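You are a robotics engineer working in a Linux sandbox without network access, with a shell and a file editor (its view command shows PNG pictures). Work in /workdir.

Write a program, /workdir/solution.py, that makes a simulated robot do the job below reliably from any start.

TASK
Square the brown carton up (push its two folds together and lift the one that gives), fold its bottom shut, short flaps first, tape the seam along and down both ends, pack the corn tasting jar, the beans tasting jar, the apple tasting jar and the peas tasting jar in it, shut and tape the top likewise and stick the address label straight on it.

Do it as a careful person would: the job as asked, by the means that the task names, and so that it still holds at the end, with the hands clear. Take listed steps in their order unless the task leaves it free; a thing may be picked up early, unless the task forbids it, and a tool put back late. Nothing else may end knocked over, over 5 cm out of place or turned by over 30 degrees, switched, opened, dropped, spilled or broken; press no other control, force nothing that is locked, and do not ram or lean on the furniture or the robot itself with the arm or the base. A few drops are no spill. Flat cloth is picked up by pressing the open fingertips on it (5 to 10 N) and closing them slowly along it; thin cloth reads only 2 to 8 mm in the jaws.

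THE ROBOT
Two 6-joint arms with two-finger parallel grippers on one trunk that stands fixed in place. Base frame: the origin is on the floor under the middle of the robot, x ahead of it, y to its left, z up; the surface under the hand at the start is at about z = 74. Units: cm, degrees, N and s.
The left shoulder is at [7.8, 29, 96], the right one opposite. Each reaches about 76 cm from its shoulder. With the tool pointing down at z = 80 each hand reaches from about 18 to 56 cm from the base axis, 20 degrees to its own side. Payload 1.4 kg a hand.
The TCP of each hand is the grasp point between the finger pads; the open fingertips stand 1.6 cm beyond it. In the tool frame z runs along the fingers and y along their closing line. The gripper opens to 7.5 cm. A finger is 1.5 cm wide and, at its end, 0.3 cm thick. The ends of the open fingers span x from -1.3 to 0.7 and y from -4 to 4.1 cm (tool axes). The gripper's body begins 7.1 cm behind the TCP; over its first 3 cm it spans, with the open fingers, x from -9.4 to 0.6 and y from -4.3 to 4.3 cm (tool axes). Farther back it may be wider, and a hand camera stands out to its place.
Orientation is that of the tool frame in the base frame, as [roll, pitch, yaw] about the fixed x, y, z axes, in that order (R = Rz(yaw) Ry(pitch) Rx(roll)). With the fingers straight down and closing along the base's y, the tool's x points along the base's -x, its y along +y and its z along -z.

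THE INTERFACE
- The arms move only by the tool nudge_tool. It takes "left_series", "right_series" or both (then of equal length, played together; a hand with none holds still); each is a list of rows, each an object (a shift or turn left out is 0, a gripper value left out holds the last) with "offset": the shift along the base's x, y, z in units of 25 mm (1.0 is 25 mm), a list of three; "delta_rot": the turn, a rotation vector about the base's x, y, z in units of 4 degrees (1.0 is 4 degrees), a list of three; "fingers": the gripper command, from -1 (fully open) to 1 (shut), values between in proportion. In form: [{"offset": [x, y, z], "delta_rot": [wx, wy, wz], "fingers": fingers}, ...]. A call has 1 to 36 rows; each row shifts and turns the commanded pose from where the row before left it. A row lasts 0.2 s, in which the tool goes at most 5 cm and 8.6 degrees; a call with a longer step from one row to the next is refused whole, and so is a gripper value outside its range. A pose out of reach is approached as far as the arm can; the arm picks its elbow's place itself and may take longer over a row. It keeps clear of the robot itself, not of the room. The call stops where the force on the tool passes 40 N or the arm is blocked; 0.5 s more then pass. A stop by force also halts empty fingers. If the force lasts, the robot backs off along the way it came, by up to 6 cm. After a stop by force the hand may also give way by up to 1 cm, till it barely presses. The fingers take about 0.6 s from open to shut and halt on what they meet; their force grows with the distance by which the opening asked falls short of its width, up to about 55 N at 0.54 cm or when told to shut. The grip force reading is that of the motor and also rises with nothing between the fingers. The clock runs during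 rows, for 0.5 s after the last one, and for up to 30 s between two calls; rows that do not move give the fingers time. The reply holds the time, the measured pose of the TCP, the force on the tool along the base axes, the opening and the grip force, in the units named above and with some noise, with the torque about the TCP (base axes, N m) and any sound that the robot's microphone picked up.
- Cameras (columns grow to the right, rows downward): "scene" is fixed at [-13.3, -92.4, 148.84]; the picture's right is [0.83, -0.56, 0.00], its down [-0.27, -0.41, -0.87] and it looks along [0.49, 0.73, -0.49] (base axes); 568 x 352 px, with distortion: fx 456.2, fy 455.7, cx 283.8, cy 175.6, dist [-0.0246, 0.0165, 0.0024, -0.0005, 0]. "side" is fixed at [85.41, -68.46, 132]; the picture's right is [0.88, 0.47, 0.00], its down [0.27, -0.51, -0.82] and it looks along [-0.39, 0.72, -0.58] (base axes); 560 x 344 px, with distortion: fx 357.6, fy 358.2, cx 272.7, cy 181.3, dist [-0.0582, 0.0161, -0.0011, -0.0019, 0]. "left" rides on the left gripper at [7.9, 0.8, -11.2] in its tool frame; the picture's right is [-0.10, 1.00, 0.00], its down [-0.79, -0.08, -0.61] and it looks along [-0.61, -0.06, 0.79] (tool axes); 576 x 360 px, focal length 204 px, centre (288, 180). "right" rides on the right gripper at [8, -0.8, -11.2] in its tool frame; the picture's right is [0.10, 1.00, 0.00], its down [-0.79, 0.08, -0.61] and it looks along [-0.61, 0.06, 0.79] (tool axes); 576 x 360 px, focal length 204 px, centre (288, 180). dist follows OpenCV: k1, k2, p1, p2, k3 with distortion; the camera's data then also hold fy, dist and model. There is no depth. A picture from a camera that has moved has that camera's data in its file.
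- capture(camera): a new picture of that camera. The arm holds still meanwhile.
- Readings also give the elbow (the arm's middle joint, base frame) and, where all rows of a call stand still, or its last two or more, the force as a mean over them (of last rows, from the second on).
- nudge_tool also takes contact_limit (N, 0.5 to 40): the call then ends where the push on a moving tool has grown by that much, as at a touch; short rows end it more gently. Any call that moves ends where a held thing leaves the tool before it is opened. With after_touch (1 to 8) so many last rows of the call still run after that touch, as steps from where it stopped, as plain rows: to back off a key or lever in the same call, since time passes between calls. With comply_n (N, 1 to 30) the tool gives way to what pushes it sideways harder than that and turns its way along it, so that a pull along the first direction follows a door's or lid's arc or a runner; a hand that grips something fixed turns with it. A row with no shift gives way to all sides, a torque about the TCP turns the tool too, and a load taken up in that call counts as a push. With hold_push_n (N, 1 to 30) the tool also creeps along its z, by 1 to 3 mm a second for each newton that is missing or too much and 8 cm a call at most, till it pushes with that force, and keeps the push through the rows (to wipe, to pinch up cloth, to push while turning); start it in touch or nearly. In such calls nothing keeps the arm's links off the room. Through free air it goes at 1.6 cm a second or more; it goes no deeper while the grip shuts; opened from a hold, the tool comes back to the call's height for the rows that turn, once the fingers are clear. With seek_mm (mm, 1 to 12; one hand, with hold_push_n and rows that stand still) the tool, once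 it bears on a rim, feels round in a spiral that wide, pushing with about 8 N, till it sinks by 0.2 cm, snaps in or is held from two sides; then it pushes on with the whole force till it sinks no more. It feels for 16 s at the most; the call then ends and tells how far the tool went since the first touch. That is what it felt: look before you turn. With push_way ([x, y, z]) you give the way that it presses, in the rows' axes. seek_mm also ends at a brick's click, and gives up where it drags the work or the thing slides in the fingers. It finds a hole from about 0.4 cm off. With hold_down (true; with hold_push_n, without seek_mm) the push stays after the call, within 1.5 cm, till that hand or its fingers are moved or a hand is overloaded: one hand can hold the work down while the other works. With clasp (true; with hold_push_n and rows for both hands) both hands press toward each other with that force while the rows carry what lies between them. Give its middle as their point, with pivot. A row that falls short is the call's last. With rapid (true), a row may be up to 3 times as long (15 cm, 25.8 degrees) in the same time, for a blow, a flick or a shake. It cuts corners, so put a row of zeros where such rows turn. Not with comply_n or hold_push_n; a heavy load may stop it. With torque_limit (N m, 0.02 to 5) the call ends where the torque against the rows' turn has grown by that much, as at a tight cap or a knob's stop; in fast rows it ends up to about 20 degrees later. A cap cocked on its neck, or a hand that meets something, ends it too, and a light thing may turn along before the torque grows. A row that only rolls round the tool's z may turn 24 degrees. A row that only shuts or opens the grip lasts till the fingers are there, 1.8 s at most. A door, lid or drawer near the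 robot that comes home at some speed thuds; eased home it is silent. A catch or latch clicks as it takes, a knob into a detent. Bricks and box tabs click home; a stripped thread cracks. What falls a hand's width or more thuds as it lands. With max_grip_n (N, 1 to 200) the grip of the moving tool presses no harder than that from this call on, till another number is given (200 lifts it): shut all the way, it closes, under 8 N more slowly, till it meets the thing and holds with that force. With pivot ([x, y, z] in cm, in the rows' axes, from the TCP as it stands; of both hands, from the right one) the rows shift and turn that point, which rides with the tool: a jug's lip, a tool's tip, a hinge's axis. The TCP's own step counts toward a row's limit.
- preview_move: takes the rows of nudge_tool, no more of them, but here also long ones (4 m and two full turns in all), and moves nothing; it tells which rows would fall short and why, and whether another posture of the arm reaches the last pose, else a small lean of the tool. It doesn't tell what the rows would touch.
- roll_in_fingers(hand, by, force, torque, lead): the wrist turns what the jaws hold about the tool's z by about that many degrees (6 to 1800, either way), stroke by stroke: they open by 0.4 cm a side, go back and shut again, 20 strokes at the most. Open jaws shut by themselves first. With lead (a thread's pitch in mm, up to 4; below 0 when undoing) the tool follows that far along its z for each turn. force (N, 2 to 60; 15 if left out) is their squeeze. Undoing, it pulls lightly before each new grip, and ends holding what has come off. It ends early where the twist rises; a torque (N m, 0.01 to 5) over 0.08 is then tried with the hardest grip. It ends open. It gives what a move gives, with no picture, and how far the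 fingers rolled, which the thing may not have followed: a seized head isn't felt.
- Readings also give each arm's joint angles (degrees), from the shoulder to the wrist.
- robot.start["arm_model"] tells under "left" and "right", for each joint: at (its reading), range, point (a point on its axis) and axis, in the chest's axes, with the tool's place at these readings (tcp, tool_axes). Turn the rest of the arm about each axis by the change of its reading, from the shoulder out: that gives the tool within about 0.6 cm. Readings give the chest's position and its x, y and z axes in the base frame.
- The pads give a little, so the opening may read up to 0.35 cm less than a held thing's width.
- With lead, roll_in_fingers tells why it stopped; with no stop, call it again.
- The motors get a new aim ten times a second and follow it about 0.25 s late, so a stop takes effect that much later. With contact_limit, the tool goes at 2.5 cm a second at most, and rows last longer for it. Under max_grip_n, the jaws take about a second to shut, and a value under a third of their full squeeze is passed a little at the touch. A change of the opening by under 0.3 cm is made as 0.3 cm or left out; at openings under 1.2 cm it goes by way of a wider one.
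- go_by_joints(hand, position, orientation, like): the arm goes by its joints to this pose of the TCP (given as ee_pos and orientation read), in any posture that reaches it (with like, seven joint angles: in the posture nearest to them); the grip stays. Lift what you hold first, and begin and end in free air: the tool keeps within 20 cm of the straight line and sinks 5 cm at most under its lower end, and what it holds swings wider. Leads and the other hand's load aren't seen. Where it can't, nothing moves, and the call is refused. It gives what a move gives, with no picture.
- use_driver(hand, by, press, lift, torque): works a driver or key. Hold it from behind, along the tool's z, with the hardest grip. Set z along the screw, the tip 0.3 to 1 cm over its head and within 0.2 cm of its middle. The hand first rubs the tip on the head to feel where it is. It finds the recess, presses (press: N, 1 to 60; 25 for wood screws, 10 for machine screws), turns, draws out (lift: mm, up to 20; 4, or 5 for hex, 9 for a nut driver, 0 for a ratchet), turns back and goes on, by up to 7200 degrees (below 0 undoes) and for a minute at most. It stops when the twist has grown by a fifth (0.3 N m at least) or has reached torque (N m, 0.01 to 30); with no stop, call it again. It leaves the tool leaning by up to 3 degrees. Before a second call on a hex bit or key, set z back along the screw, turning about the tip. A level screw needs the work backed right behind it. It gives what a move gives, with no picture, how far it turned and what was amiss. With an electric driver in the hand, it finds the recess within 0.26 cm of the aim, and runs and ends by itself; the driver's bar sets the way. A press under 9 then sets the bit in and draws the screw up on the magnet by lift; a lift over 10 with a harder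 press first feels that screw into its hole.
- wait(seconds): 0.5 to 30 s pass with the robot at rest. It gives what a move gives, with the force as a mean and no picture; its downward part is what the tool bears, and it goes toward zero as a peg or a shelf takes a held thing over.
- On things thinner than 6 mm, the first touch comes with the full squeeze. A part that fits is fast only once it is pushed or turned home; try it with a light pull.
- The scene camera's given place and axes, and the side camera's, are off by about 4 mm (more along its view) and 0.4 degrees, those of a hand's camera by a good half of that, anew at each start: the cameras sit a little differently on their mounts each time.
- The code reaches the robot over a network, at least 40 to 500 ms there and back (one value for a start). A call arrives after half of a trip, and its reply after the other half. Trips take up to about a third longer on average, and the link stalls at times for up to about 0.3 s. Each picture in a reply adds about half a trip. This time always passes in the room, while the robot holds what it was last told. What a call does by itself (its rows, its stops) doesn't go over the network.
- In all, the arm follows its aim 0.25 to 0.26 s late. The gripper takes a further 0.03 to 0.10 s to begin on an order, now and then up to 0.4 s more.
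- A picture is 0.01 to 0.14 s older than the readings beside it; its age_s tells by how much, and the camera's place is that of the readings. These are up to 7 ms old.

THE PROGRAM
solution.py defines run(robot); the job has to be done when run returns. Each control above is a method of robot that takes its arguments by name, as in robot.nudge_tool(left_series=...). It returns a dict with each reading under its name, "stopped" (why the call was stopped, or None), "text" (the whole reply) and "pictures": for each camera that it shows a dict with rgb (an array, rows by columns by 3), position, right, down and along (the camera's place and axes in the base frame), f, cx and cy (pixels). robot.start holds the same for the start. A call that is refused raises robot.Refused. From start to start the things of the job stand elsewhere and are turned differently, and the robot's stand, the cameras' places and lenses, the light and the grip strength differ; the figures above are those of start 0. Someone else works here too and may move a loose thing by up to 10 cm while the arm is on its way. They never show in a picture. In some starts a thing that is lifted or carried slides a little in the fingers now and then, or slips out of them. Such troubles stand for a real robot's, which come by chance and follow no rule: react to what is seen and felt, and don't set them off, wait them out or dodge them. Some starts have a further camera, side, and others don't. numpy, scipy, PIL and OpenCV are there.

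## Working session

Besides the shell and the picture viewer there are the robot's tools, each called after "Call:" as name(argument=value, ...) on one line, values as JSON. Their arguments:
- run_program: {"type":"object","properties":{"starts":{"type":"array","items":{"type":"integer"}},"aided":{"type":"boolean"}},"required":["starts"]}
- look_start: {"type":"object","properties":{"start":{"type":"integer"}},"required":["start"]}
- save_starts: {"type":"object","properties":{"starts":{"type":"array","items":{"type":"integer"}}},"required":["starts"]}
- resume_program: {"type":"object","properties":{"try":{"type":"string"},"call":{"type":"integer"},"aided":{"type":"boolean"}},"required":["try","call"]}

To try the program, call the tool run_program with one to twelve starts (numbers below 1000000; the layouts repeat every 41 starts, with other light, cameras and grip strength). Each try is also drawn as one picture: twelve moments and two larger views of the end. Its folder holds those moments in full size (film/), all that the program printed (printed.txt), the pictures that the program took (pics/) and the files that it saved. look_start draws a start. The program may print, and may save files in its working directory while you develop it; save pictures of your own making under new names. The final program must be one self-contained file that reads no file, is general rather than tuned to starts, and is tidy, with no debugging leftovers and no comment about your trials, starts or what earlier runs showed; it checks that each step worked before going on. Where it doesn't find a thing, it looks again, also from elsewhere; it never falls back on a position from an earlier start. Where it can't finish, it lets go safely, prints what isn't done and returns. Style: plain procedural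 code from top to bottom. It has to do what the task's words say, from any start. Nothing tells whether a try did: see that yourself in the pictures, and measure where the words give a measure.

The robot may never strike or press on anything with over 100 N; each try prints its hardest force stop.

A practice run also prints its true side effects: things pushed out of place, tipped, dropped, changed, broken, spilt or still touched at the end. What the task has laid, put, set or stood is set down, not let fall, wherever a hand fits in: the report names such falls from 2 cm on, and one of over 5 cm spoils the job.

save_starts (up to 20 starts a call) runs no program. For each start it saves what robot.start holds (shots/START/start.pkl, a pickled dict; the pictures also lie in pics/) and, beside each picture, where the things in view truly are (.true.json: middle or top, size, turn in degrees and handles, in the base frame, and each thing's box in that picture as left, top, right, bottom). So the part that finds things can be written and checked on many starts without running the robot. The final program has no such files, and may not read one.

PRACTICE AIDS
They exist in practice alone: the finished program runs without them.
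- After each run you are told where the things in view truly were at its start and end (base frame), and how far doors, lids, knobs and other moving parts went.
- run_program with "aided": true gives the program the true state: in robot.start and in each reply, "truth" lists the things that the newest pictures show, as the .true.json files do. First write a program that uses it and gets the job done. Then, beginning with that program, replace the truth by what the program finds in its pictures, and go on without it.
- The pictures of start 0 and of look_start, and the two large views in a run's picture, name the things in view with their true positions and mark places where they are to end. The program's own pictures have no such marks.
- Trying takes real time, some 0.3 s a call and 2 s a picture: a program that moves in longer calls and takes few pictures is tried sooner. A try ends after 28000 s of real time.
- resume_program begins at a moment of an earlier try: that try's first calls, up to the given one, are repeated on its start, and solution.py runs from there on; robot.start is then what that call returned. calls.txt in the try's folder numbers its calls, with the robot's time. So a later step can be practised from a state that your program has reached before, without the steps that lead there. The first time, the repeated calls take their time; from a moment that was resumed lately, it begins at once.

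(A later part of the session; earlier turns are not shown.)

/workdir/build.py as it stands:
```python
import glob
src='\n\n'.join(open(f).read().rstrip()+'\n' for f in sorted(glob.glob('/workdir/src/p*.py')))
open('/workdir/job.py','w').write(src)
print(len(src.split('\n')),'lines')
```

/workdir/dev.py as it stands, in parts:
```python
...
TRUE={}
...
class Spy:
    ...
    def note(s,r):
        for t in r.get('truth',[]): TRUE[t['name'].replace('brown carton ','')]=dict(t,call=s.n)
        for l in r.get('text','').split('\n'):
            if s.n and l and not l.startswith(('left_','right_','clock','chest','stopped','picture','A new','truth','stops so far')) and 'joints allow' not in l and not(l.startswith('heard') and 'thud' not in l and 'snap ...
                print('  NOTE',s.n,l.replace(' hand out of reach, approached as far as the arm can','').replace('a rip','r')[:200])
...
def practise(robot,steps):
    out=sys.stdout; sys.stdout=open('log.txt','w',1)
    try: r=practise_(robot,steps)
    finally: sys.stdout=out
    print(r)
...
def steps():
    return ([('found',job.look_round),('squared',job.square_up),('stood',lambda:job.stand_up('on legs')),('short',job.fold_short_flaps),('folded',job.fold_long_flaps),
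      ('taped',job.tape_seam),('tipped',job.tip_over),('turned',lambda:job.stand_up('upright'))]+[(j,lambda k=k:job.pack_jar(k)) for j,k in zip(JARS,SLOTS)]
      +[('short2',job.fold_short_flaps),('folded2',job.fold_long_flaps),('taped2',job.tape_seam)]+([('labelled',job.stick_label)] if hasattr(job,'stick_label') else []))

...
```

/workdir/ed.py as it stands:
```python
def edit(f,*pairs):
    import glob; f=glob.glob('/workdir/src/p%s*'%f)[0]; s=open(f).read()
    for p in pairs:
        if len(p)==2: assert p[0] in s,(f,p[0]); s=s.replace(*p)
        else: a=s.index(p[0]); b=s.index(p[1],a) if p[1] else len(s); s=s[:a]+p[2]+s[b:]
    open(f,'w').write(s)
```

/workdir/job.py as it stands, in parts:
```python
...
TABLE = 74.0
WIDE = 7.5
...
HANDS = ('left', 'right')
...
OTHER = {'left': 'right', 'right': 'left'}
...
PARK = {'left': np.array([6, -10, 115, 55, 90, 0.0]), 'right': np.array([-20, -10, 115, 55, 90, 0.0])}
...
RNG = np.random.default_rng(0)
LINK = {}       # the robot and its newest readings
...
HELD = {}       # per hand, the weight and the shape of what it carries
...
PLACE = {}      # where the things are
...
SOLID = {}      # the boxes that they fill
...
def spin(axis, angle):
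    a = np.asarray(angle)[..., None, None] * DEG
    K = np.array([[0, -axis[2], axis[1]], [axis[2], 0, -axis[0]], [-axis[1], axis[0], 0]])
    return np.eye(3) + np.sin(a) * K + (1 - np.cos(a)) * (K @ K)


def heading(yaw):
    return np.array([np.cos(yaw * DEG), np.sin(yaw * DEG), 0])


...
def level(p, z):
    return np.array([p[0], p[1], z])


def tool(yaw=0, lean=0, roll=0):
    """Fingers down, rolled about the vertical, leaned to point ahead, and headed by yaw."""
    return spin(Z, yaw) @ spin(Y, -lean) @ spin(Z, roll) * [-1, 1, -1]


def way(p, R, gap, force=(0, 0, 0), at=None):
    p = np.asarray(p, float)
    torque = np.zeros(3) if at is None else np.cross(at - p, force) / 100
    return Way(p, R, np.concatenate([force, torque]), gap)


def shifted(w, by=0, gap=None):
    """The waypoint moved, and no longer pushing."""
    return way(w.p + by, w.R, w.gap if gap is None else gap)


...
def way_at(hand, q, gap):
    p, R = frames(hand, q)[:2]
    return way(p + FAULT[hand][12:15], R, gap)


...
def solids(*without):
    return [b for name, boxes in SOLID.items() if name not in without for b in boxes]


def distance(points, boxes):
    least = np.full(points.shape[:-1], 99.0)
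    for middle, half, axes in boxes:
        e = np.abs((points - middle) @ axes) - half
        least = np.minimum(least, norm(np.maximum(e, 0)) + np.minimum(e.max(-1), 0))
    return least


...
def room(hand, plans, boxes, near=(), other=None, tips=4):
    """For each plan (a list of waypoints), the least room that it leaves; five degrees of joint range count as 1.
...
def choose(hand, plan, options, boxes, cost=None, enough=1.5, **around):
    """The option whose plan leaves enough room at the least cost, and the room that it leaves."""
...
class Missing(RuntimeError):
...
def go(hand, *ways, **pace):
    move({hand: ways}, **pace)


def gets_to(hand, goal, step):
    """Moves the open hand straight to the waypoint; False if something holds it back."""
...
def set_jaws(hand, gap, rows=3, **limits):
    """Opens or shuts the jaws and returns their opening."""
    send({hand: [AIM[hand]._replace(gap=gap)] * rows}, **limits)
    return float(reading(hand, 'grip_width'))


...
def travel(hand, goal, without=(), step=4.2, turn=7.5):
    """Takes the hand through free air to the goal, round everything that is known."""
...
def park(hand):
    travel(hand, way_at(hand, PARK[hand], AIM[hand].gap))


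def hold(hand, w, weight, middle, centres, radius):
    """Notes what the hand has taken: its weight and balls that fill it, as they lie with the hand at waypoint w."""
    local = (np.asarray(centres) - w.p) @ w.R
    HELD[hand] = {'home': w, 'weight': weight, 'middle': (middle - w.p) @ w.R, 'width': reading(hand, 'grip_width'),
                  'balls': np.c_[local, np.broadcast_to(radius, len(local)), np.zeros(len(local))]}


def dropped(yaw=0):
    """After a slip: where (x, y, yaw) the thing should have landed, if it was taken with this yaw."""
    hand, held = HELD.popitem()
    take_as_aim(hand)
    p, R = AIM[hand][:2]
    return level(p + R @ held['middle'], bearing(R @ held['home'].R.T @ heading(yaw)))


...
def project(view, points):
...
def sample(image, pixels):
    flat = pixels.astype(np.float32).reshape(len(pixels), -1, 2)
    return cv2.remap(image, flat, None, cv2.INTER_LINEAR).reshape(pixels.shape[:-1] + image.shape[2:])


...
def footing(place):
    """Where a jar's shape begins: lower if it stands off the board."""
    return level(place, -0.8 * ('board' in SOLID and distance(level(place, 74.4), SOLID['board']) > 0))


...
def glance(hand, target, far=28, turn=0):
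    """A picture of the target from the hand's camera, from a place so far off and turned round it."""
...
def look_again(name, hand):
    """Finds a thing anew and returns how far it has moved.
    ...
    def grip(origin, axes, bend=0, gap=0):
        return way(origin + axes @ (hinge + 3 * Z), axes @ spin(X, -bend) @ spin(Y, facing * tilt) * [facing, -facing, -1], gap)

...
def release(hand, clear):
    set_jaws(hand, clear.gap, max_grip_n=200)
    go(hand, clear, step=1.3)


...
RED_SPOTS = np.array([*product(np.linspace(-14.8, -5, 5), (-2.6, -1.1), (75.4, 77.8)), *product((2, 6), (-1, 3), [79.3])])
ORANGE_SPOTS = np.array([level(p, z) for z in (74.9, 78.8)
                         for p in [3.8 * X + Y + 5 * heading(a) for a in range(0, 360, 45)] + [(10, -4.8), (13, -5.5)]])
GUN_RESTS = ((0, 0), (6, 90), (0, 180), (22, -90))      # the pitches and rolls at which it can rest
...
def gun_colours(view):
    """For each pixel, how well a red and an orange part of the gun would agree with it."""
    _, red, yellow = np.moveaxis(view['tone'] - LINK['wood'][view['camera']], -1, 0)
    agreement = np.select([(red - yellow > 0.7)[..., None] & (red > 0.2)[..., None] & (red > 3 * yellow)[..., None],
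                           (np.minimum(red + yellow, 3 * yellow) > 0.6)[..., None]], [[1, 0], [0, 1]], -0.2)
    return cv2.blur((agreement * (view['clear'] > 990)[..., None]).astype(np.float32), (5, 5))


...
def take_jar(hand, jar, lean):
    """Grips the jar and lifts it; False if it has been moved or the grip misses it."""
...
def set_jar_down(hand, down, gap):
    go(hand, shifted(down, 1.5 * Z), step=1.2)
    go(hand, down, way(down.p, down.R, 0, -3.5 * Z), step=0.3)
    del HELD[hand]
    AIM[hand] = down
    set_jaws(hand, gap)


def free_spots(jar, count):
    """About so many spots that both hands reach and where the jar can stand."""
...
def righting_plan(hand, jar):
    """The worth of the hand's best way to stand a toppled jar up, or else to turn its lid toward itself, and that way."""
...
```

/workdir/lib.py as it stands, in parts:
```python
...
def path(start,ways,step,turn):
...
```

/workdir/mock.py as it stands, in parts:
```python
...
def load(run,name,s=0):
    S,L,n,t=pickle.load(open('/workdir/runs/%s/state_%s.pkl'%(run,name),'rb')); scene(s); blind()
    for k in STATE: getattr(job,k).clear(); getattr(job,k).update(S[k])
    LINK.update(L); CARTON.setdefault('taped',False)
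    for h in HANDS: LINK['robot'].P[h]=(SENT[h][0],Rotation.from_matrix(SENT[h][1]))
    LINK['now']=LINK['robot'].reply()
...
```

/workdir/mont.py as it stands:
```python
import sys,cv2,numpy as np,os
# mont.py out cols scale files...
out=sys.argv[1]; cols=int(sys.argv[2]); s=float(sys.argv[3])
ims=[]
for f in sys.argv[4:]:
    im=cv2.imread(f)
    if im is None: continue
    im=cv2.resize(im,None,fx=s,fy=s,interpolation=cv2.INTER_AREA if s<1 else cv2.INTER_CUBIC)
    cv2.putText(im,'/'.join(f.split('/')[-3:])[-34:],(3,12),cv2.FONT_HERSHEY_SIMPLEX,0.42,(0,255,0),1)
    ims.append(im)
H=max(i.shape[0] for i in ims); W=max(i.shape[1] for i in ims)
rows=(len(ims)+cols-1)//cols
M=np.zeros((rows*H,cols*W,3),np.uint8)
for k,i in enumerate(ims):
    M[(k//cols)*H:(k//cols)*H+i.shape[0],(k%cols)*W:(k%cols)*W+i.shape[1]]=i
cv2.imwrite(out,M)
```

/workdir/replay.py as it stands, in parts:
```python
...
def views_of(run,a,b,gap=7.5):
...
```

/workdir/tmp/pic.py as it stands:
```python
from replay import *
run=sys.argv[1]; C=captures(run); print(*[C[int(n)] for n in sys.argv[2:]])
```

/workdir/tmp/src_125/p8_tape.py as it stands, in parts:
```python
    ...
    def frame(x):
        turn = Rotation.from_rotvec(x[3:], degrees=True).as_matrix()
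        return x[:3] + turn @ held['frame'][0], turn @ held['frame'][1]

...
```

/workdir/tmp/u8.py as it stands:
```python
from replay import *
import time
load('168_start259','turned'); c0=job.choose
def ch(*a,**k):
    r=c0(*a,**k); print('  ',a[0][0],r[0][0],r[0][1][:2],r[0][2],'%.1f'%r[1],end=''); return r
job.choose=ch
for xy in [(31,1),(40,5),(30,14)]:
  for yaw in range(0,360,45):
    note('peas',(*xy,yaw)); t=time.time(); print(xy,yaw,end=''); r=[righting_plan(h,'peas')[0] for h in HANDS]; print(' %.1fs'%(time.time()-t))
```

```bash
cd /workdir; cat > tmp/e2.py <<'F'
from ed import edit
edit(9,('def righting_plan','def slot_ways','''def righting_plan(hand, jar):
    """The worth of the hand's best way to stand a toppled jar up, or to lay it where it can do so, and that way."""
    def plan(grip, spot, turn):
        flip, lean, pitch = grip
        at = way(footing(PLACE[jar]) + 77.4 * Z, tool(lid + flip, lean), WIDE)
        down = way(footing(spot) + (77.4 + pitch / 100) * Z, spin(Z, turn) @ spin(heading(lid - 90), pitch) @ at.R, 0)
        onward = at if pitch else way(down.p, tool(lid + turn + 180, 42), WIDE)
        return [shifted(at, 2 * Z - 7 * at.R[:, 2]), at, down, shifted(down, 2 * Z - 6 * down.R[:, 2], WIDE), onward]

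    def cost(grip, spot, turn):
        return abs(turn) / 900 + (not grip[2])

    lid = PLACE[jar][2]
    grips = [*product([180], (42, 48, 54), [80]), *product([0], (-28, -34), [80]), *product((0, 180), (-20, 0, 20), [0])]
    best, least = choose(hand, plan, product(grips, free_spots(jar, 12), range(-150, 181, 30)), solids('table', jar), cost,
                         near=[SOLID['table']], other=[way_at(OTHER[hand], PARK[OTHER[hand]], WIDE)])
    return min(least, 1.5) - cost(*best), hand, plan(*best)[:4]


def right_jar(jar):
    _, hand, (above, at, down, clear) = max(righting_plan(hand, jar) for hand in HANDS)
    park(OTHER[hand])
    travel(hand, above)
    if gets_to(hand, at, 0.7) and 4.3 < set_jaws(hand, 0, 5, max_grip_n=200) < 5.7:
        hold(hand, at, 1.5, at.p, [at.p], 3.2)
        del SOLID[jar]
        go(hand, shifted(at, 3 * Z, 0), step=1)
        travel(hand, shifted(down, 3 * Z), step=3)
        set_jar_down(hand, down, WIDE)
        note(jar, level(down.p, 0))
        go(hand, clear, step=1.3)
    else:
        release(hand, above)


'''))
F
./py tmp/e2.py; python3 build.py; ./py tmp/u8.py | head -8; cat > solution.py <<'F'
import sys,os; sys.path.insert(0,'/workdir'); os.environ['FROM']='start259'
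from dev import *
def lay(jar,spot,yaw):
    hand='left'
    while not take_jar(hand,jar,0): pass
    w=way(level(spot,79.3),tool(yaw,62),0); print('room',room(hand,[[w]],solids('table')))
    travel(hand,shifted(w,4*Z),step=3); go(hand,w,step=0.6); del HELD[hand]; set_jaws(hand,WIDE,5); go(hand,shifted(w,7*Z,WIDE),step=1.5); note(jar,level(spot,0))
    for h in HANDS:
        park(OTHER[h])
        for far,turn in ((30,0),(20,30)):
            glance(h,level(spot,77),far,turn); print(jar,h,LINK['robot'].n,TRUE[jar+' tasting jar'])
def run(robot):
    practise(robot,steps()[:8]+[('l'+j,lambda a=(j,s,y):lay(*a)) for j,s,y in (('corn',(44,4),-20),('beans',(35,-1),-60),('apple',(38,11),-25))])
F
```

```text
2528 lines
(31, 1) 0   l (0, 0, 0) [29.  6.] 60 3.6   r (0, 0, 0) [29.  6.] -30 2.0 3.3s
(31, 1) 45   l (180, 42, 80) [33.  8.] 0 1.8   r (0, 0, 0) [33.  8.] -90 4.4 2.4s
(31, 1) 90   l (180, 48, 80) [31.  4.] -30 2.6   r (0, 0, 0) [29.  6.] -120 2.0 2.7s
(31, 1) 135   l (180, 20, 0) [33.  8.] 0 4.2   r (0, -28, 80) [23. 14.] 0 0.8 2.4s
(31, 1) 180   l (180, 0, 0) [29.  6.] -60 3.5   r (180, 0, 0) [31.  4.] 60 2.4 2.3s
(31, 1) 225   l (0, -28, 80) [21.  2.] 0 0.8   r (180, 20, 0) [33.  8.] 0 4.2 2.4s
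(31, 1) 270   l (0, 20, 0) [31.  4.] 150 0.9   r (180, 0, 0) [25.  2.] 0 2.5 3.1s
(31, 1) 315   l (0, 20, 0) [31.  4.] -90 1.9   r (0, 0, 0) [29.  6.] 0 1.9 3.1s
```

Call:
resume_program(try="168_start259", call=339, aided=true)

```text
start 259: the program ran to its end; ended at 686 s after 72 calls; force stops 0; side effects: none; picture: runs/169_start259/film.png
truly, at the start (base frame, cm): brown carton middle [32.4, 1.0, 74.2], turned -92.0 degrees; corn tasting jar middle [22.3, 36.4, 77.9], turned -96.0 degrees; brown carton inside top [28.4, 1.1, 81.1], turned -92.0 degrees; beans tasting jar middle [21.3, 27.4, 77.9], turned -96.0 degrees; apple tasting jar middle [30.9, 35.4, 77.9], turned -96.0 degrees; peas tasting jar middle [29.9, 26.5, 77.9], turned -96.0 degrees; address label middle [45.7, 21.6, 81.5], turned -101.0 degrees; brown carton left bottom flap middle [24.9, 4.0, 74.8], turned to 0.0 degrees (shut 90.0, open 0.0); brown carton front bottom flap middle [24.4, 1.3, 74.2], turned to 0.0 degrees (shut 90.0, open 0.0); brown carton left wall middle [32.5, 3.7, 74.8], turned to 2.0 degrees (shut 90.0, open 0.0); tasting jar board middle [26.1, 31.4, 74.4], turned -96.0 degrees; brown carton back bottom flap middle [23.9, -12.2, 75.0], turned to 0.0 degrees (shut 90.0, open 0.0); brown carton back wall middle [31.9, -12.5, 75.0], turned to 178.0 degrees (shut 90.0, open 0.0); brown carton left top flap middle [40.1, 3.4, 74.8], turned to 0.0 degrees (shut 90.0, open 0.0); brown carton front top flap middle [40.4, 0.7, 74.2], turned to 0.0 degrees (shut 90.0, open 0.0); black hose plug middle [46.6, 38.8, 75.6], turned -31.0 degrees
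truly, at the end (base frame, cm): brown carton middle [46.1, -23.7, 78.7], turned -175.0 degrees; corn tasting jar middle [44.0, 3.0, 76.5], turned -108.0 degrees; brown carton inside top [45.5, -16.8, 74.8], turned -175.0 degrees; beans tasting jar middle [34.2, -1.9, 76.6], turned -148.0 degrees; apple tasting jar middle [39.1, 10.4, 76.6], turned -115.0 degrees; peas tasting jar middle [29.9, 26.5, 77.9], turned -96.0 degrees; address label middle [45.7, 21.6, 81.5], turned -101.0 degrees; label feeder middle [49.0, 21.0, 77.7], turned -101.0 degrees; brown carton back top flap middle [44.9, -9.9, 86.7], turned to 1.3 degrees (shut 90.0, open 0.0); brown carton back wall middle [44.9, -9.9, 78.7], turned to 90.2 degrees (shut 90.0, open 0.0); tasting jar board middle [26.1, 31.4, 74.4], turned -96.0 degrees; brown carton back bottom flap middle [45.2, -13.3, 74.2], turned to 90.2 degrees (shut 90.0, open 0.0); brown carton right top flap middle [35.8, -17.6, 86.4], turned to -1.1 degrees (shut 90.0, open 0.0); brown carton right wall middle [35.9, -17.6, 78.7], turned to 89.8 degrees (shut 90.0, open 0.0); brown carton right bottom flap middle [39.3, -17.3, 74.6], turned to 89.9 degrees (shut 90.0, open 0.0); black hose plug middle [46.6, 38.8, 75.6], turned -31.0 degrees
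truly, parts that move: brown carton left bottom flap turns from 90 (shut) to 0 (open) degrees: 0 at the start, 0 to 102 on the way, 89.9 at the end; brown carton front bottom flap turns from 90 (shut) to 0 (open) degrees: 0 at the start, 0 to 90.4 on the way, 90.2 at the end; brown carton left wall turns from 90 (shut) to 0 (open) degrees: 2 at the start, 2 to 135 on the way, 89.8 at the end; brown carton back bottom flap turns from 90 (shut) to 0 (open) degrees: 0 at the start, -22.8 to 90.4 on the way, 90.2 at the end; brown carton back wall turns from 90 (shut) to 0 (open) degrees: 178 at the start, 45 to 178 on the way, 90.2 at the end; brown carton left top flap turns from 90 (shut) to 0 (open) degrees: 0 at the start, 0 to 2.3 on the way, 1.3 at the end; brown carton front top flap turns from 90 (shut) to 0 (open) degrees: 0 at the start, -2.1 to 6 on the way, -0.5 at the end; brown carton back top flap turns from 90 (shut) to 0 (open) degrees: 0 at the start, -0.9 to 3.4 on the way, 1.3 at the end
done
```

```bash
cd /workdir; cat runs/169_start259/log.txt | cut -c1-220;  ./py mont.py tmp/a.png 4 0.72 $(./py tmp/pic.py 169_start259 $(grep "^corn\|^beans\|^apple" runs/169_start259/log.txt | awk '{print $3}'))
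```

```text
room [6.81]
corn left 355 {'name': 'corn tasting jar', 'centre': [44.1, 3.7, 76.6], 'size': [5.2, 5.2, 6.2], 'yaw': -110.0, 'tilt': 90, 'foot_top_z': [74.0, 79.2], 'call': 355}
corn left 357 {'name': 'corn tasting jar', 'centre': [44.1, 3.7, 76.6], 'size': [5.2, 5.2, 6.2], 'yaw': -110.0, 'tilt': 90, 'foot_top_z': [74.0, 79.2], 'call': 357}
corn right 360 {'name': 'corn tasting jar', 'centre': [44.1, 3.7, 76.6], 'size': [5.2, 5.2, 6.2], 'yaw': -110.0, 'tilt': 90, 'foot_top_z': [74.0, 79.2], 'call': 360}
corn right 362 {'name': 'corn tasting jar', 'centre': [44.1, 3.7, 76.6], 'size': [5.2, 5.2, 6.2], 'yaw': -110.0, 'tilt': 90, 'foot_top_z': [74.0, 79.2], 'call': 362}
== lcorn n363 t613
room [4.3]
beans left 379 {'name': 'beans tasting jar', 'centre': [34.2, -1.9, 76.6], 'size': [5.2, 5.2, 6.2], 'yaw': -148.0, 'tilt': 90, 'foot_top_z': [73.0, 80.2], 'call': 379}
beans left 381 {'name': 'beans tasting jar', 'centre': [34.2, -1.9, 76.6], 'size': [5.2, 5.2, 6.2], 'yaw': -148.0, 'tilt': 90, 'foot_top_z': [73.0, 80.2], 'call': 381}
beans right 384 {'name': 'beans tasting jar', 'centre': [34.2, -1.9, 76.6], 'size': [5.2, 5.2, 6.2], 'yaw': -148.0, 'tilt': 90, 'foot_top_z': [73.0, 80.2], 'call': 384}
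beans right 386 {'name': 'beans tasting jar', 'centre': [34.2, -1.9, 76.6], 'size': [5.2, 5.2, 6.2], 'yaw': -148.0, 'tilt': 90, 'foot_top_z': [73.0, 80.2], 'call': 386}
== lbeans n387 t649
room [1.]
apple left 403 {'name': 'apple tasting jar', 'centre': [39.1, 10.4, 76.6], 'size': [5.2, 5.2, 6.2], 'yaw': -115.0, 'tilt': 90, 'foot_top_z': [73.0, 80.2], 'call': 403}
apple left 405 {'name': 'apple tasting jar', 'centre': [39.1, 10.4, 76.6], 'size': [5.2, 5.2, 6.2], 'yaw': -115.0, 'tilt': 90, 'foot_top_z': [73.0, 80.2], 'call': 405}
apple right 408 {'name': 'apple tasting jar', 'centre': [39.1, 10.4, 76.6], 'size': [5.2, 5.2, 6.2], 'yaw': -115.0, 'tilt': 90, 'foot_top_z': [73.0, 80.2], 'call': 408}
apple right 410 {'name': 'apple tasting jar', 'centre': [39.1, 10.4, 76.6], 'size': [5.2, 5.2, 6.2], 'yaw': -115.0, 'tilt': 90, 'foot_top_z': [73.0, 80.2], 'call': 410}
== lapple n411 t686
```

View /workdir/tmp/a.png

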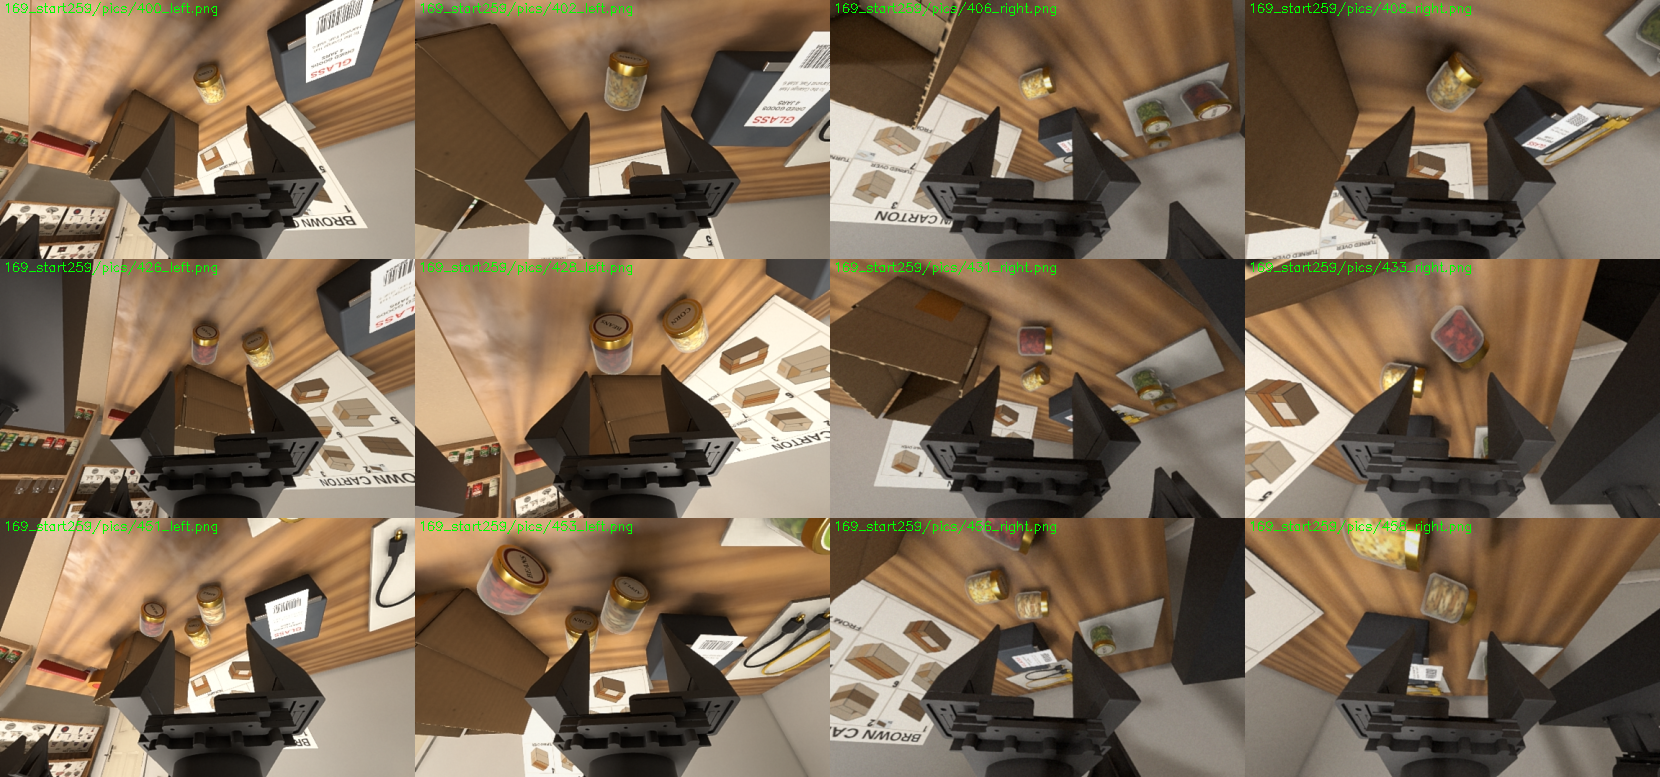

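```bash
cd /workdir; cat > tmp/u9.py <<'F'
from replay import *
load('168_start259','turned'); ims=[]
V=[views_of('169_start259',n,n)[0] for n in (355,357,362,381,384,386,403,408)]+views_of('167_start259',524,524)+views_of('167_start259',529,529)
for v in V:
    t=v['tone']-LINK['wood'][v['camera']]; g=lambda a:cv2.applyColorMap(np.clip(a*128+128,0,255).astype(np.uint8),cv2.COLORMAP_JET)
    ims.append(np.vstack([x[50:200,200:400] for x in (v['rgb'][...,::-1],g(t[...,1]),g(t[...,2]))]))
cv2.imwrite('tmp/a.png',np.vstack([np.hstack(ims[:5]),np.hstack(ims[5:])]))
F
./py tmp/u9.py
```

```text
(no output)
```

View /workdir/tmp/a.png

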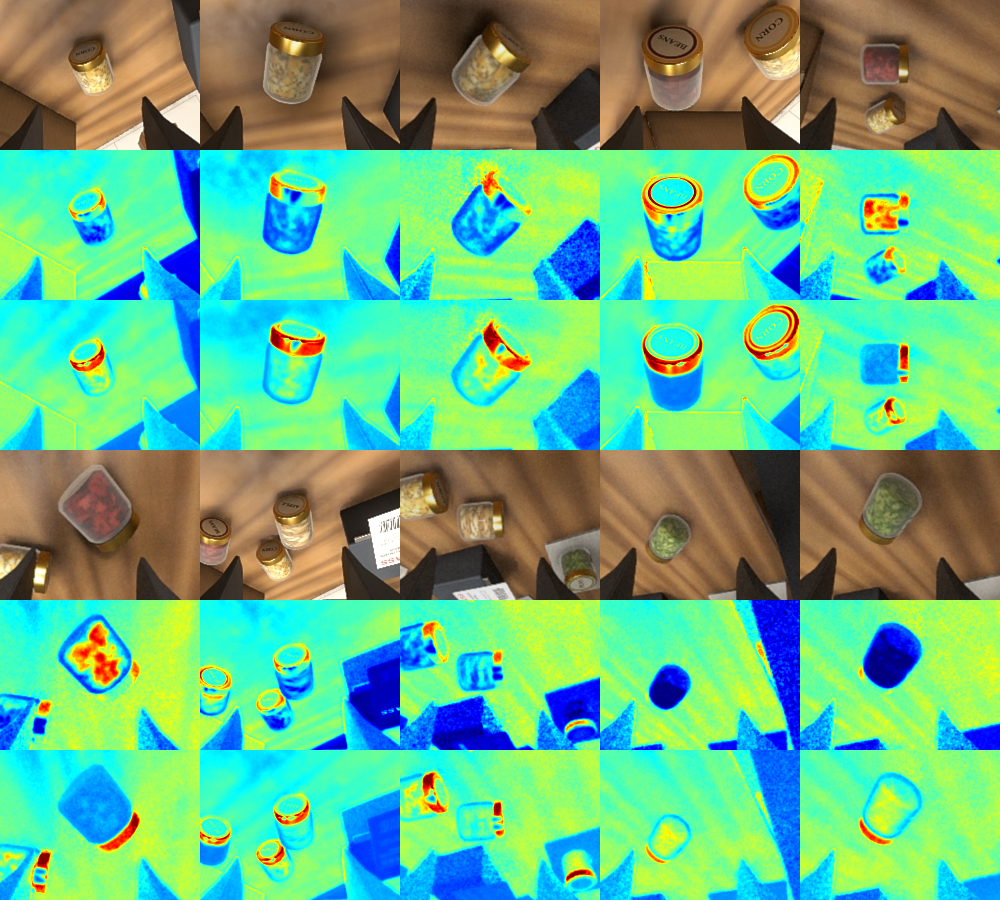

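```bash
cd /workdir; grep -n -A4 "^def level" job.py; cat > tmp/e2.py <<'F'
from ed import edit
edit(8,('def gun_colours','def find_fallen_gun','''def gun_colours(red, yellow):
    return (red - yellow > 0.7) & (red > np.maximum(0.2, 3 * yellow)), np.minimum(red + yellow, 3 * yellow) > 0.6


def search_fallen_gun(views, rest):
    return search_by_colours(views, gun_colours, (RED_SPOTS, ORANGE_SPOTS), fallen_frame, np.r_[PLACE['gun'], rest], 14)


'''),
("""sorted((search_fallen_gun(views, PLACE['gun'], rest) for rest in GUN_RESTS),
                                               key=lambda result: result[1])""","""sorted((search_fallen_gun(views, rest) for rest in GUN_RESTS),
                                               key=lambda result: result[1])"""))
edit(4,('def settle(views, kind, place):','''def search_by_colours(views, colours, spots, frame, start, reach, taken=()):
    """The pose (x, y, yaw, pitch, roll) that lays two groups of spots on their colours, and how well (up to 1).

    It keeps the pitch and roll of the start, and stays out of the boxes that are taken.
    """
    def agreement(view):
        _, red, yellow = np.moveaxis(view['tone'] - LINK['wood'][view['camera']], -1, 0)
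        agrees = np.select([mask[..., None] for mask in colours(red, yellow)], [[1, 0], [0, 1]], -0.2)
        return cv2.blur((agrees * (view['clear'] > 990)[..., None]).astype(np.float32), (5, 5))

    pictures, poses = [agreement(view) for view in views], np.array([start])
    for count, spread in [(20000, reach)] + [(1000, 0.36 * reach * 0.75 ** k) for k in range(12)]:
        changes = RNG.normal(0, spread, (count, 5)) * [1, 1, 112 / reach, 0, 0]
        poses = np.r_[poses, poses[RNG.integers(len(poses), size=count)] + changes]
        origins, axes = frame(poses)
        scores = np.mean([sample(picture[..., k], project(view, origins[:, None] + group @ axes.swapaxes(1, 2))).mean(1)
                          for view, picture in zip(views, pictures) for k, group in enumerate(spots)], 0)
        scores -= distance(level(poses, TABLE + 3), taken) < 1.5
        poses = poses[np.argsort(-scores)[:40]]
    return poses[0], scores.max()


def settle(views, kind, place):'''))
edit(9,('JAR_TURNS = np.arange(-90, 91, 15)\n','''JAR_TURNS = np.arange(-90, 91, 15)
JAR_SPOTS = [np.array([spin(X, angle) @ [x, 0, 2.5] for x in along for angle in range(-60, 61, 20)])
             for along in ((2.1, 2.8), (-2.6, -1, 1.1))]        # on the lid's rim and on the glass of a jar on its side
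'''),
('def righting_plan(hand, jar):','''def jar_frame(pose):
    """The middle and axes of a jar whose lid points along x; the pose is its x, y, yaw and pitch."""
    on_board = distance(level(pose, 74.4), SOLID['board']) < 0
    return level(pose, 76.6 + 0.8 * on_board + pose[..., 3] / 180), spin(Z, pose[..., 2]) @ spin(Y, -pose[..., 3])


def jar_colours(red, yellow):
    return yellow > 0.4, np.minimum(red, yellow) < -0.25


def lies_toppled(hand, jar):
    """Looks whether the jar lies on its side; if so, its place is noted with the bearing of its lid."""
    def found(near, pitch, reach):
        return search_by_colours(views, jar_colours, JAR_SPOTS, jar_frame, np.r_[near[:3], pitch, 0], reach,
                                 solids('table', 'board', jar))

    views = [glance(hand, level(PLACE[jar], TABLE + 3), 32, turn) for turn in (-25, 25)]
    pose, _ = found(PLACE[jar], 0, 8)
    views += [glance(hand, level(pose, TABLE + 3), 22, turn) for turn in (20, -20)]
    pose, score = found(pose, 0, 1.5)
    toppled = score > max(0.5, found(pose, 90, 1.5)[1])
    if toppled:
        note(jar, pose[:3])
    return toppled


def righting_plan(hand, jar):'''),
('def right_jar(jar):\n','def right_jar(jar):\n    """Stands a toppled jar up or lays it ready for that; returns the hand that did so."""\n'),
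('''        release(hand, above)

''','''        release(hand, above)
    return hand


def regain_jar(hand, jar):
    """Finds a jar that has fallen, and stands it up if it has toppled."""
    for _ in range(5):
        if not lies_toppled(hand, jar):
            break
        try:
            hand = right_jar(jar)
        except Slip:
            hand, = HELD
            note(jar, dropped())
    look_again(jar, hand)

'''),
("""        glance(hand, level(PLACE[jar], TABLE + 4))
        look_again(jar, hand)
""","        regain_jar(hand, jar)\n"))
F
./py tmp/e2.py; python3 build.py; cat > tmp/u10.py <<'F'
from replay import *
import time
T={'corn':(44.1,3.7,160),'beans':(34.2,-1.9,122),'apple':(39.1,10.4,155),'peas':(30.8,.9,29)}
for run,jar,N,st in [('169_start259','corn',(355,357),0),('169_start259','corn',(360,362),0),('169_start259','beans',(379,381),0),('169_start259','beans',(384,386),0),('169_start259','apple',(403,405),0),('169_start259','apple',(408,410),0),('167_start259','peas',(527,531,529,533),0),('167_start259','peas',(514,515),1),('169_start259','peas',(360,384),2)]:
    load('168_start259','turned'); V=[views_of(run,n,n)[0] for n in N]; t=time.time()
    f=lambda near,pitch,reach:search_by_colours(V,jar_colours,JAR_SPOTS,jar_frame,np.r_[near[:3],pitch,0],reach,solids('table','board',jar))
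    p,s=f(np.add((30,26,0) if st==2 else T[jar],(5,-5,100)),0,8); q,s2=f(p,0,1.5); u,s3=f(q,90,1.5); print(jar,st,p[:3].round(1),'%.2f'%s,q[:3].round(1),'%.2f'%s2,'up %.2f'%s3,T[jar],'%.1fs'%(time.time()-t))
F
./py tmp/u10.py
```

```text
80:def level(p, z):
81-    return np.array([p[0], p[1], z])
82-
83-
84-def tool(yaw=0, lean=0, roll=0):
2579 linesTraceback (most recent call last):
  File "/workdir/tmp/u10.py", line 7, in <module>
    p,s=f(np.add((30,26,0) if st==2 else T[jar],(5,-5,100)),0,8); q,s2=f(p,0,1.5); u,s3=f(q,90,1.5); print(jar,st,p[:3].round(1),'%.2f'%s,q[:3].round(1),'%.2f'%s2,'up %.2f'%s3,T[jar],'%.1fs'%(time.time()-t))
        ~^^^^^^^^^^^^^^^^^^^^^^^^^^^^^^^^^^^^^^^^^^^^^^^^^^^^^^^
  File "/workdir/tmp/u10.py", line 6, in <lambda>
    f=lambda near,pitch,reach:search_by_colours(V,jar_colours,JAR_SPOTS,jar_frame,np.r_[near[:3],pitch,0],reach,solids('table','board',jar))
                              ~~~~~~~~~~~~~~~~~^^^^^^^^^^^^^^^^^^^^^^^^^^^^^^^^^^^^^^^^^^^^^^^^^^^^^^^^^^^^^^^^^^^^^^^^^^^^^^^^^^^^^^^^^^^^^
  File "/workdir/job.py", line 881, in search_by_colours
    origins, axes = frame(poses)
                    ~~~~~^^^^^^^
  File "/workdir/job.py", line 2301, in jar_frame
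    on_board = distance(level(pose, 74.4), SOLID['board']) < 0
                        ~~~~~^^^^^^^^^^^^
  File "/workdir/job.py", line 81, in level
    return np.array([p[0], p[1], z])
           ~~~~~~~~^^^^^^^^^^^^^^^^^
ValueError: setting an array element with a sequence. The requested array has an inhomogeneous shape after 1 dimensions. The detected shape was (3,) + inhomogeneous part.
```

```bash
cd /workdir && ls && wc -l src/*.py job.py solution.py tmp/job_167.py && diff -r src tmp/src_167 | head -300
```

```text
__pycache__
build.py
crop.py
dev.py
dry.py
ed.py
flip.py
geo.py
jac.py
job.py
k1.py
k2.py
kin.py
lg.py
lib.py
mk.sh
mock.py
mont.py
pack.py
pics
plan.py
py
replay.py
runs
see.py
shots
shut.py
solution.py
src
start0
tape.py
tmp
tr.py
tt.sh
up.py
vis.py
   484 src/p1_arm.py
    84 src/p2_see.py
   171 src/p3_fit.py
   437 src/p4_find.py
   346 src/p5_square.py
   206 src/p6_fold.py
    90 src/p7_carry.py
   370 src/p8_tape.py
   220 src/p9_pack.py
   113 src/pa_label.py
    38 src/pb_run.py
  2578 job.py
    13 solution.py
  2487 tmp/job_167.py
  7637 total
diff -r src/p4_find.py tmp/src_167/p4_find.py
123,144d122
< def search_by_colours(views, colours, spots, frame, start, reach, taken=()):
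<     """The pose (x, y, yaw, pitch, roll) that lays two groups of spots on their colours, and how well (up to 1).
< 
<     It keeps the pitch and roll of the start, and stays out of the boxes that are taken.
<     """
<     def agreement(view):
<         _, red, yellow = np.moveaxis(view['tone'] - LINK['wood'][view['camera']], -1, 0)
<         agrees = np.select([mask[..., None] for mask in colours(red, yellow)], [[1, 0], [0, 1]], -0.2)
<         return cv2.blur((agrees * (view['clear'] > 990)[..., None]).astype(np.float32), (5, 5))
< 
<     pictures, poses = [agreement(view) for view in views], np.array([start])
<     for count, spread in [(20000, reach)] + [(1000, 0.36 * reach * 0.75 ** k) for k in range(12)]:
<         changes = RNG.normal(0, spread, (count, 5)) * [1, 1, 112 / reach, 0, 0]
<         poses = np.r_[poses, poses[RNG.integers(len(poses), size=count)] + changes]
<         origins, axes = frame(poses)
<         scores = np.mean([sample(picture[..., k], project(view, origins[:, None] + group @ axes.swapaxes(1, 2))).mean(1)
<                           for view, picture in zip(views, pictures) for k, group in enumerate(spots)], 0)
<         scores -= distance(level(poses, TABLE + 3), taken) < 1.5
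<         poses = poses[np.argsort(-scores)[:40]]
<     return poses[0], scores.max()
< 
< 
diff -r src/p8_tape.py tmp/src_167/p8_tape.py
286,287c286,291
< def gun_colours(red, yellow):
<     return (red - yellow > 0.7) & (red > np.maximum(0.2, 3 * yellow)), np.minimum(red + yellow, 3 * yellow) > 0.6
---
> def gun_colours(view):
>     """For each pixel, how well a red and an orange part of the gun would agree with it."""
>     _, red, yellow = np.moveaxis(view['tone'] - LINK['wood'][view['camera']], -1, 0)
>     agreement = np.select([(red - yellow > 0.7)[..., None] & (red > 0.2)[..., None] & (red > 3 * yellow)[..., None],
>                            (np.minimum(red + yellow, 3 * yellow) > 0.6)[..., None]], [[1, 0], [0, 1]], -0.2)
>     return cv2.blur((agreement * (view['clear'] > 990)[..., None]).astype(np.float32), (5, 5))
290,291c294,304
< def search_fallen_gun(views, rest):
<     return search_by_colours(views, gun_colours, (RED_SPOTS, ORANGE_SPOTS), fallen_frame, np.r_[PLACE['gun'], rest], 14)
---
> def search_fallen_gun(views, middle, rest):
>     """The pose with this pitch and roll that agrees best with the colours in the views, and how well (up to 1)."""
>     colours, poses = [gun_colours(view) for view in views], np.array([np.r_[middle, rest]])
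>     for count, spread in [(20000, 14)] + [(1000, 5 * 0.75 ** k) for k in range(12)]:
>         tried = poses[RNG.integers(len(poses), size=count)] + RNG.normal(0, spread, (count, 5)) * [1, 1, 8, 0, 0]
>         poses = np.r_[poses, tried]
>         origins, axes = fallen_frame(poses)
>         scores = np.mean([sample(colour[..., k], project(view, origins[:, None] + spots @ axes.swapaxes(1, 2))).mean(1)
>                           for view, colour in zip(views, colours) for k, spots in enumerate((RED_SPOTS, ORANGE_SPOTS))], 0)
>         poses = poses[np.argsort(-scores)[:40]]
>     return poses[0], scores.max()
300c313
<         *_, (_, second), (pose, best) = sorted((search_fallen_gun(views, rest) for rest in GUN_RESTS),
---
>         *_, (_, second), (pose, best) = sorted((search_fallen_gun(views, PLACE['gun'], rest) for rest in GUN_RESTS),
diff -r src/p9_pack.py tmp/src_167/p9_pack.py
5,6d4
< JAR_SPOTS = [np.array([spin(X, angle) @ [x, 0, 2.5] for x in along for angle in range(-60, 61, 20)])
<              for along in ((2.1, 2.8), (-2.6, -1, 1.1))]        # on the lid's rim and on the glass of a jar on its side
65,73d62
< def free_spots(jar, count):
<     """About so many spots that both hands reach and where the jar can stand."""
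<     spots = np.array(list(product(range(21, 48, 2), range(-18, 18, 2), [TABLE + 2])))
<     off_board = distance(spots, [box(level(PLACE['board'], TABLE), (9, 8.5, 20), spin(Z, PLACE['board'][2]))])
<     spots = spots[(on_table(spots) > 4) & (np.abs(off_board) > 3.2) & (distance(spots, solids('table', 'board', jar)) > 4)]
<     spots = spots[(norm(spots - SHOULDER['right']) < 53) & (norm(spots - SHOULDER['left']) < 58)]
<     return spots[::1 + len(spots) // count]
< 
< 
79c68,72
<     spots = [PLACE[jar], *free_spots(jar, 40)]
---
>     spots = np.array(list(product(range(21, 48, 2), range(-18, 18, 2), [TABLE + 2])))
>     off_board = distance(spots, [box(level(PLACE['board'], TABLE), (9, 8.5, 20), spin(Z, PLACE['board'][2]))])
>     spots = spots[(on_table(spots) > 4) & (np.abs(off_board) > 3.2) & (distance(spots, solids('table', 'board', jar)) > 4)]
>     spots = spots[(norm(spots - SHOULDER['right']) < 53) & (norm(spots - SHOULDER['left']) < 58)]
>     spots = [PLACE[jar], *spots[::1 + len(spots) // 40]]
96,171d88
< def jar_frame(pose):
<     """The middle and axes of a jar whose lid points along x; the pose is its x, y, yaw and pitch."""
<     on_board = distance(level(pose, 74.4), SOLID['board']) < 0
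<     return level(pose, 76.6 + 0.8 * on_board + pose[..., 3] / 180), spin(Z, pose[..., 2]) @ spin(Y, -pose[..., 3])
< 
< 
< def jar_colours(red, yellow):
<     return yellow > 0.4, np.minimum(red, yellow) < -0.25
< 
< 
< def lies_toppled(hand, jar):
<     """Looks whether the jar lies on its side; if so, its place is noted with the bearing of its lid."""
<     def found(near, pitch, reach):
<         return search_by_colours(views, jar_colours, JAR_SPOTS, jar_frame, np.r_[near[:3], pitch, 0], reach,
<                                  solids('table', 'board', jar))
< 
<     views = [glance(hand, level(PLACE[jar], TABLE + 3), 32, turn) for turn in (-25, 25)]
<     pose, _ = found(PLACE[jar], 0, 8)
<     views += [glance(hand, level(pose, TABLE + 3), 22, turn) for turn in (20, -20)]
<     pose, score = found(pose, 0, 1.5)
<     toppled = score > max(0.5, found(pose, 90, 1.5)[1])
<     if toppled:
<         note(jar, pose[:3])
<     return toppled
< 
< 
< def righting_plan(hand, jar):
<     """The worth of the hand's best way to stand a toppled jar up, or to lay it where it can do so, and that way."""
<     def plan(grip, spot, turn):
<         flip, lean, pitch = grip
<         at = way(footing(PLACE[jar]) + 77.4 * Z, tool(lid + flip, lean), WIDE)
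<         down = way(footing(spot) + (77.4 + pitch / 100) * Z, spin(Z, turn) @ spin(heading(lid - 90), pitch) @ at.R, 0)
<         onward = at if pitch else way(down.p, tool(lid + turn + 180, 42), WIDE)
<         return [shifted(at, 2 * Z - 7 * at.R[:, 2]), at, down, shifted(down, 2 * Z - 6 * down.R[:, 2], WIDE), onward]
< 
<     def cost(grip, spot, turn):
<         return abs(turn) / 900 + (not grip[2])
< 
<     lid = PLACE[jar][2]
<     grips = [*product([180], (42, 48, 54), [80]), *product([0], (-28, -34), [80]), *product((0, 180), (-20, 0, 20), [0])]
<     best, least = choose(hand, plan, product(grips, free_spots(jar, 12), range(-150, 181, 30)), solids('table', jar), cost,
<                          near=[SOLID['table']], other=[way_at(OTHER[hand], PARK[OTHER[hand]], WIDE)])
<     return min(least, 1.5) - cost(*best), hand, plan(*best)[:4]
< 
< 
< def right_jar(jar):
<     """Stands a toppled jar up or lays it ready for that; returns the hand that did so."""
<     _, hand, (above, at, down, clear) = max(righting_plan(hand, jar) for hand in HANDS)
<     park(OTHER[hand])
<     travel(hand, above)
<     if gets_to(hand, at, 0.7) and 4.3 < set_jaws(hand, 0, 5, max_grip_n=200) < 5.7:
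<         hold(hand, at, 1.5, at.p, [at.p], 3.2)
<         del SOLID[jar]
<         go(hand, shifted(at, 3 * Z, 0), step=1)
<         travel(hand, shifted(down, 3 * Z), step=3)
<         set_jar_down(hand, down, WIDE)
<         note(jar, level(down.p, 0))
<         go(hand, clear, step=1.3)
<     else:
<         release(hand, above)
<     return hand
< 
< 
< def regain_jar(hand, jar):
<     """Finds a jar that has fallen, and stands it up if it has toppled."""
<     for _ in range(5):
<         if not lies_toppled(hand, jar):
<             break
<         try:
<             hand = right_jar(jar)
<         except Slip:
<             hand, = HELD
<             note(jar, dropped())
<     look_again(jar, hand)
< 
< 
213c130,131
<         regain_jar(hand, jar)
---
>         glance(hand, level(PLACE[jar], TABLE + 4))
>         look_again(jar, hand)
```

```bash
cd /workdir && cat solution.py | tail -120; cat mk.sh; cat build.py; cat tmp/u10.py
```

```text
import sys,os; sys.path.insert(0,'/workdir'); os.environ['FROM']='start259'
from dev import *
def lay(jar,spot,yaw):
    hand='left'
    while not take_jar(hand,jar,0): pass
    w=way(level(spot,79.3),tool(yaw,62),0); print('room',room(hand,[[w]],solids('table')))
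    travel(hand,shifted(w,4*Z),step=3); go(hand,w,step=0.6); del HELD[hand]; set_jaws(hand,WIDE,5); go(hand,shifted(w,7*Z,WIDE),step=1.5); note(jar,level(spot,0))
    for h in HANDS:
        park(OTHER[h])
        for far,turn in ((30,0),(20,30)):
            glance(h,level(spot,77),far,turn); print(jar,h,LINK['robot'].n,TRUE[jar+' tasting jar'])
def run(robot):
    practise(robot,steps()[:8]+[('l'+j,lambda a=(j,s,y):lay(*a)) for j,s,y in (('corn',(44,4),-20),('beans',(35,-1),-60),('apple',(38,11),-25))])
#!/bin/bash
# mk.sh START NSTEPS [extra code]
cd /workdir; python3 build.py
cat > solution.py <<F
import sys,os; sys.path.insert(0,'/workdir'); os.environ['FROM']='$1' and 'start$1'
from dev import *
def run(robot):
    log_checks(); log_label(); $3
    practise(robot,steps()[:$2])
F
import glob
src='\n\n'.join(open(f).read().rstrip()+'\n' for f in sorted(glob.glob('/workdir/src/p*.py')))
open('/workdir/job.py','w').write(src)
print(len(src.split('\n')),'lines')
from replay import *
import time
T={'corn':(44.1,3.7,160),'beans':(34.2,-1.9,122),'apple':(39.1,10.4,155),'peas':(30.8,.9,29)}
for run,jar,N,st in [('169_start259','corn',(355,357),0),('169_start259','corn',(360,362),0),('169_start259','beans',(379,381),0),('169_start259','beans',(384,386),0),('169_start259','apple',(403,405),0),('169_start259','apple',(408,410),0),('167_start259','peas',(527,531,529,533),0),('167_start259','peas',(514,515),1),('169_start259','peas',(360,384),2)]:
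    load('168_start259','turned'); V=[views_of(run,n,n)[0] for n in N]; t=time.time()
    f=lambda near,pitch,reach:search_by_colours(V,jar_colours,JAR_SPOTS,jar_frame,np.r_[near[:3],pitch,0],reach,solids('table','board',jar))
    p,s=f(np.add((30,26,0) if st==2 else T[jar],(5,-5,100)),0,8); q,s2=f(p,0,1.5); u,s3=f(q,90,1.5); print(jar,st,p[:3].round(1),'%.2f'%s,q[:3].round(1),'%.2f'%s2,'up %.2f'%s3,T[jar],'%.1fs'%(time.time()-t))
```

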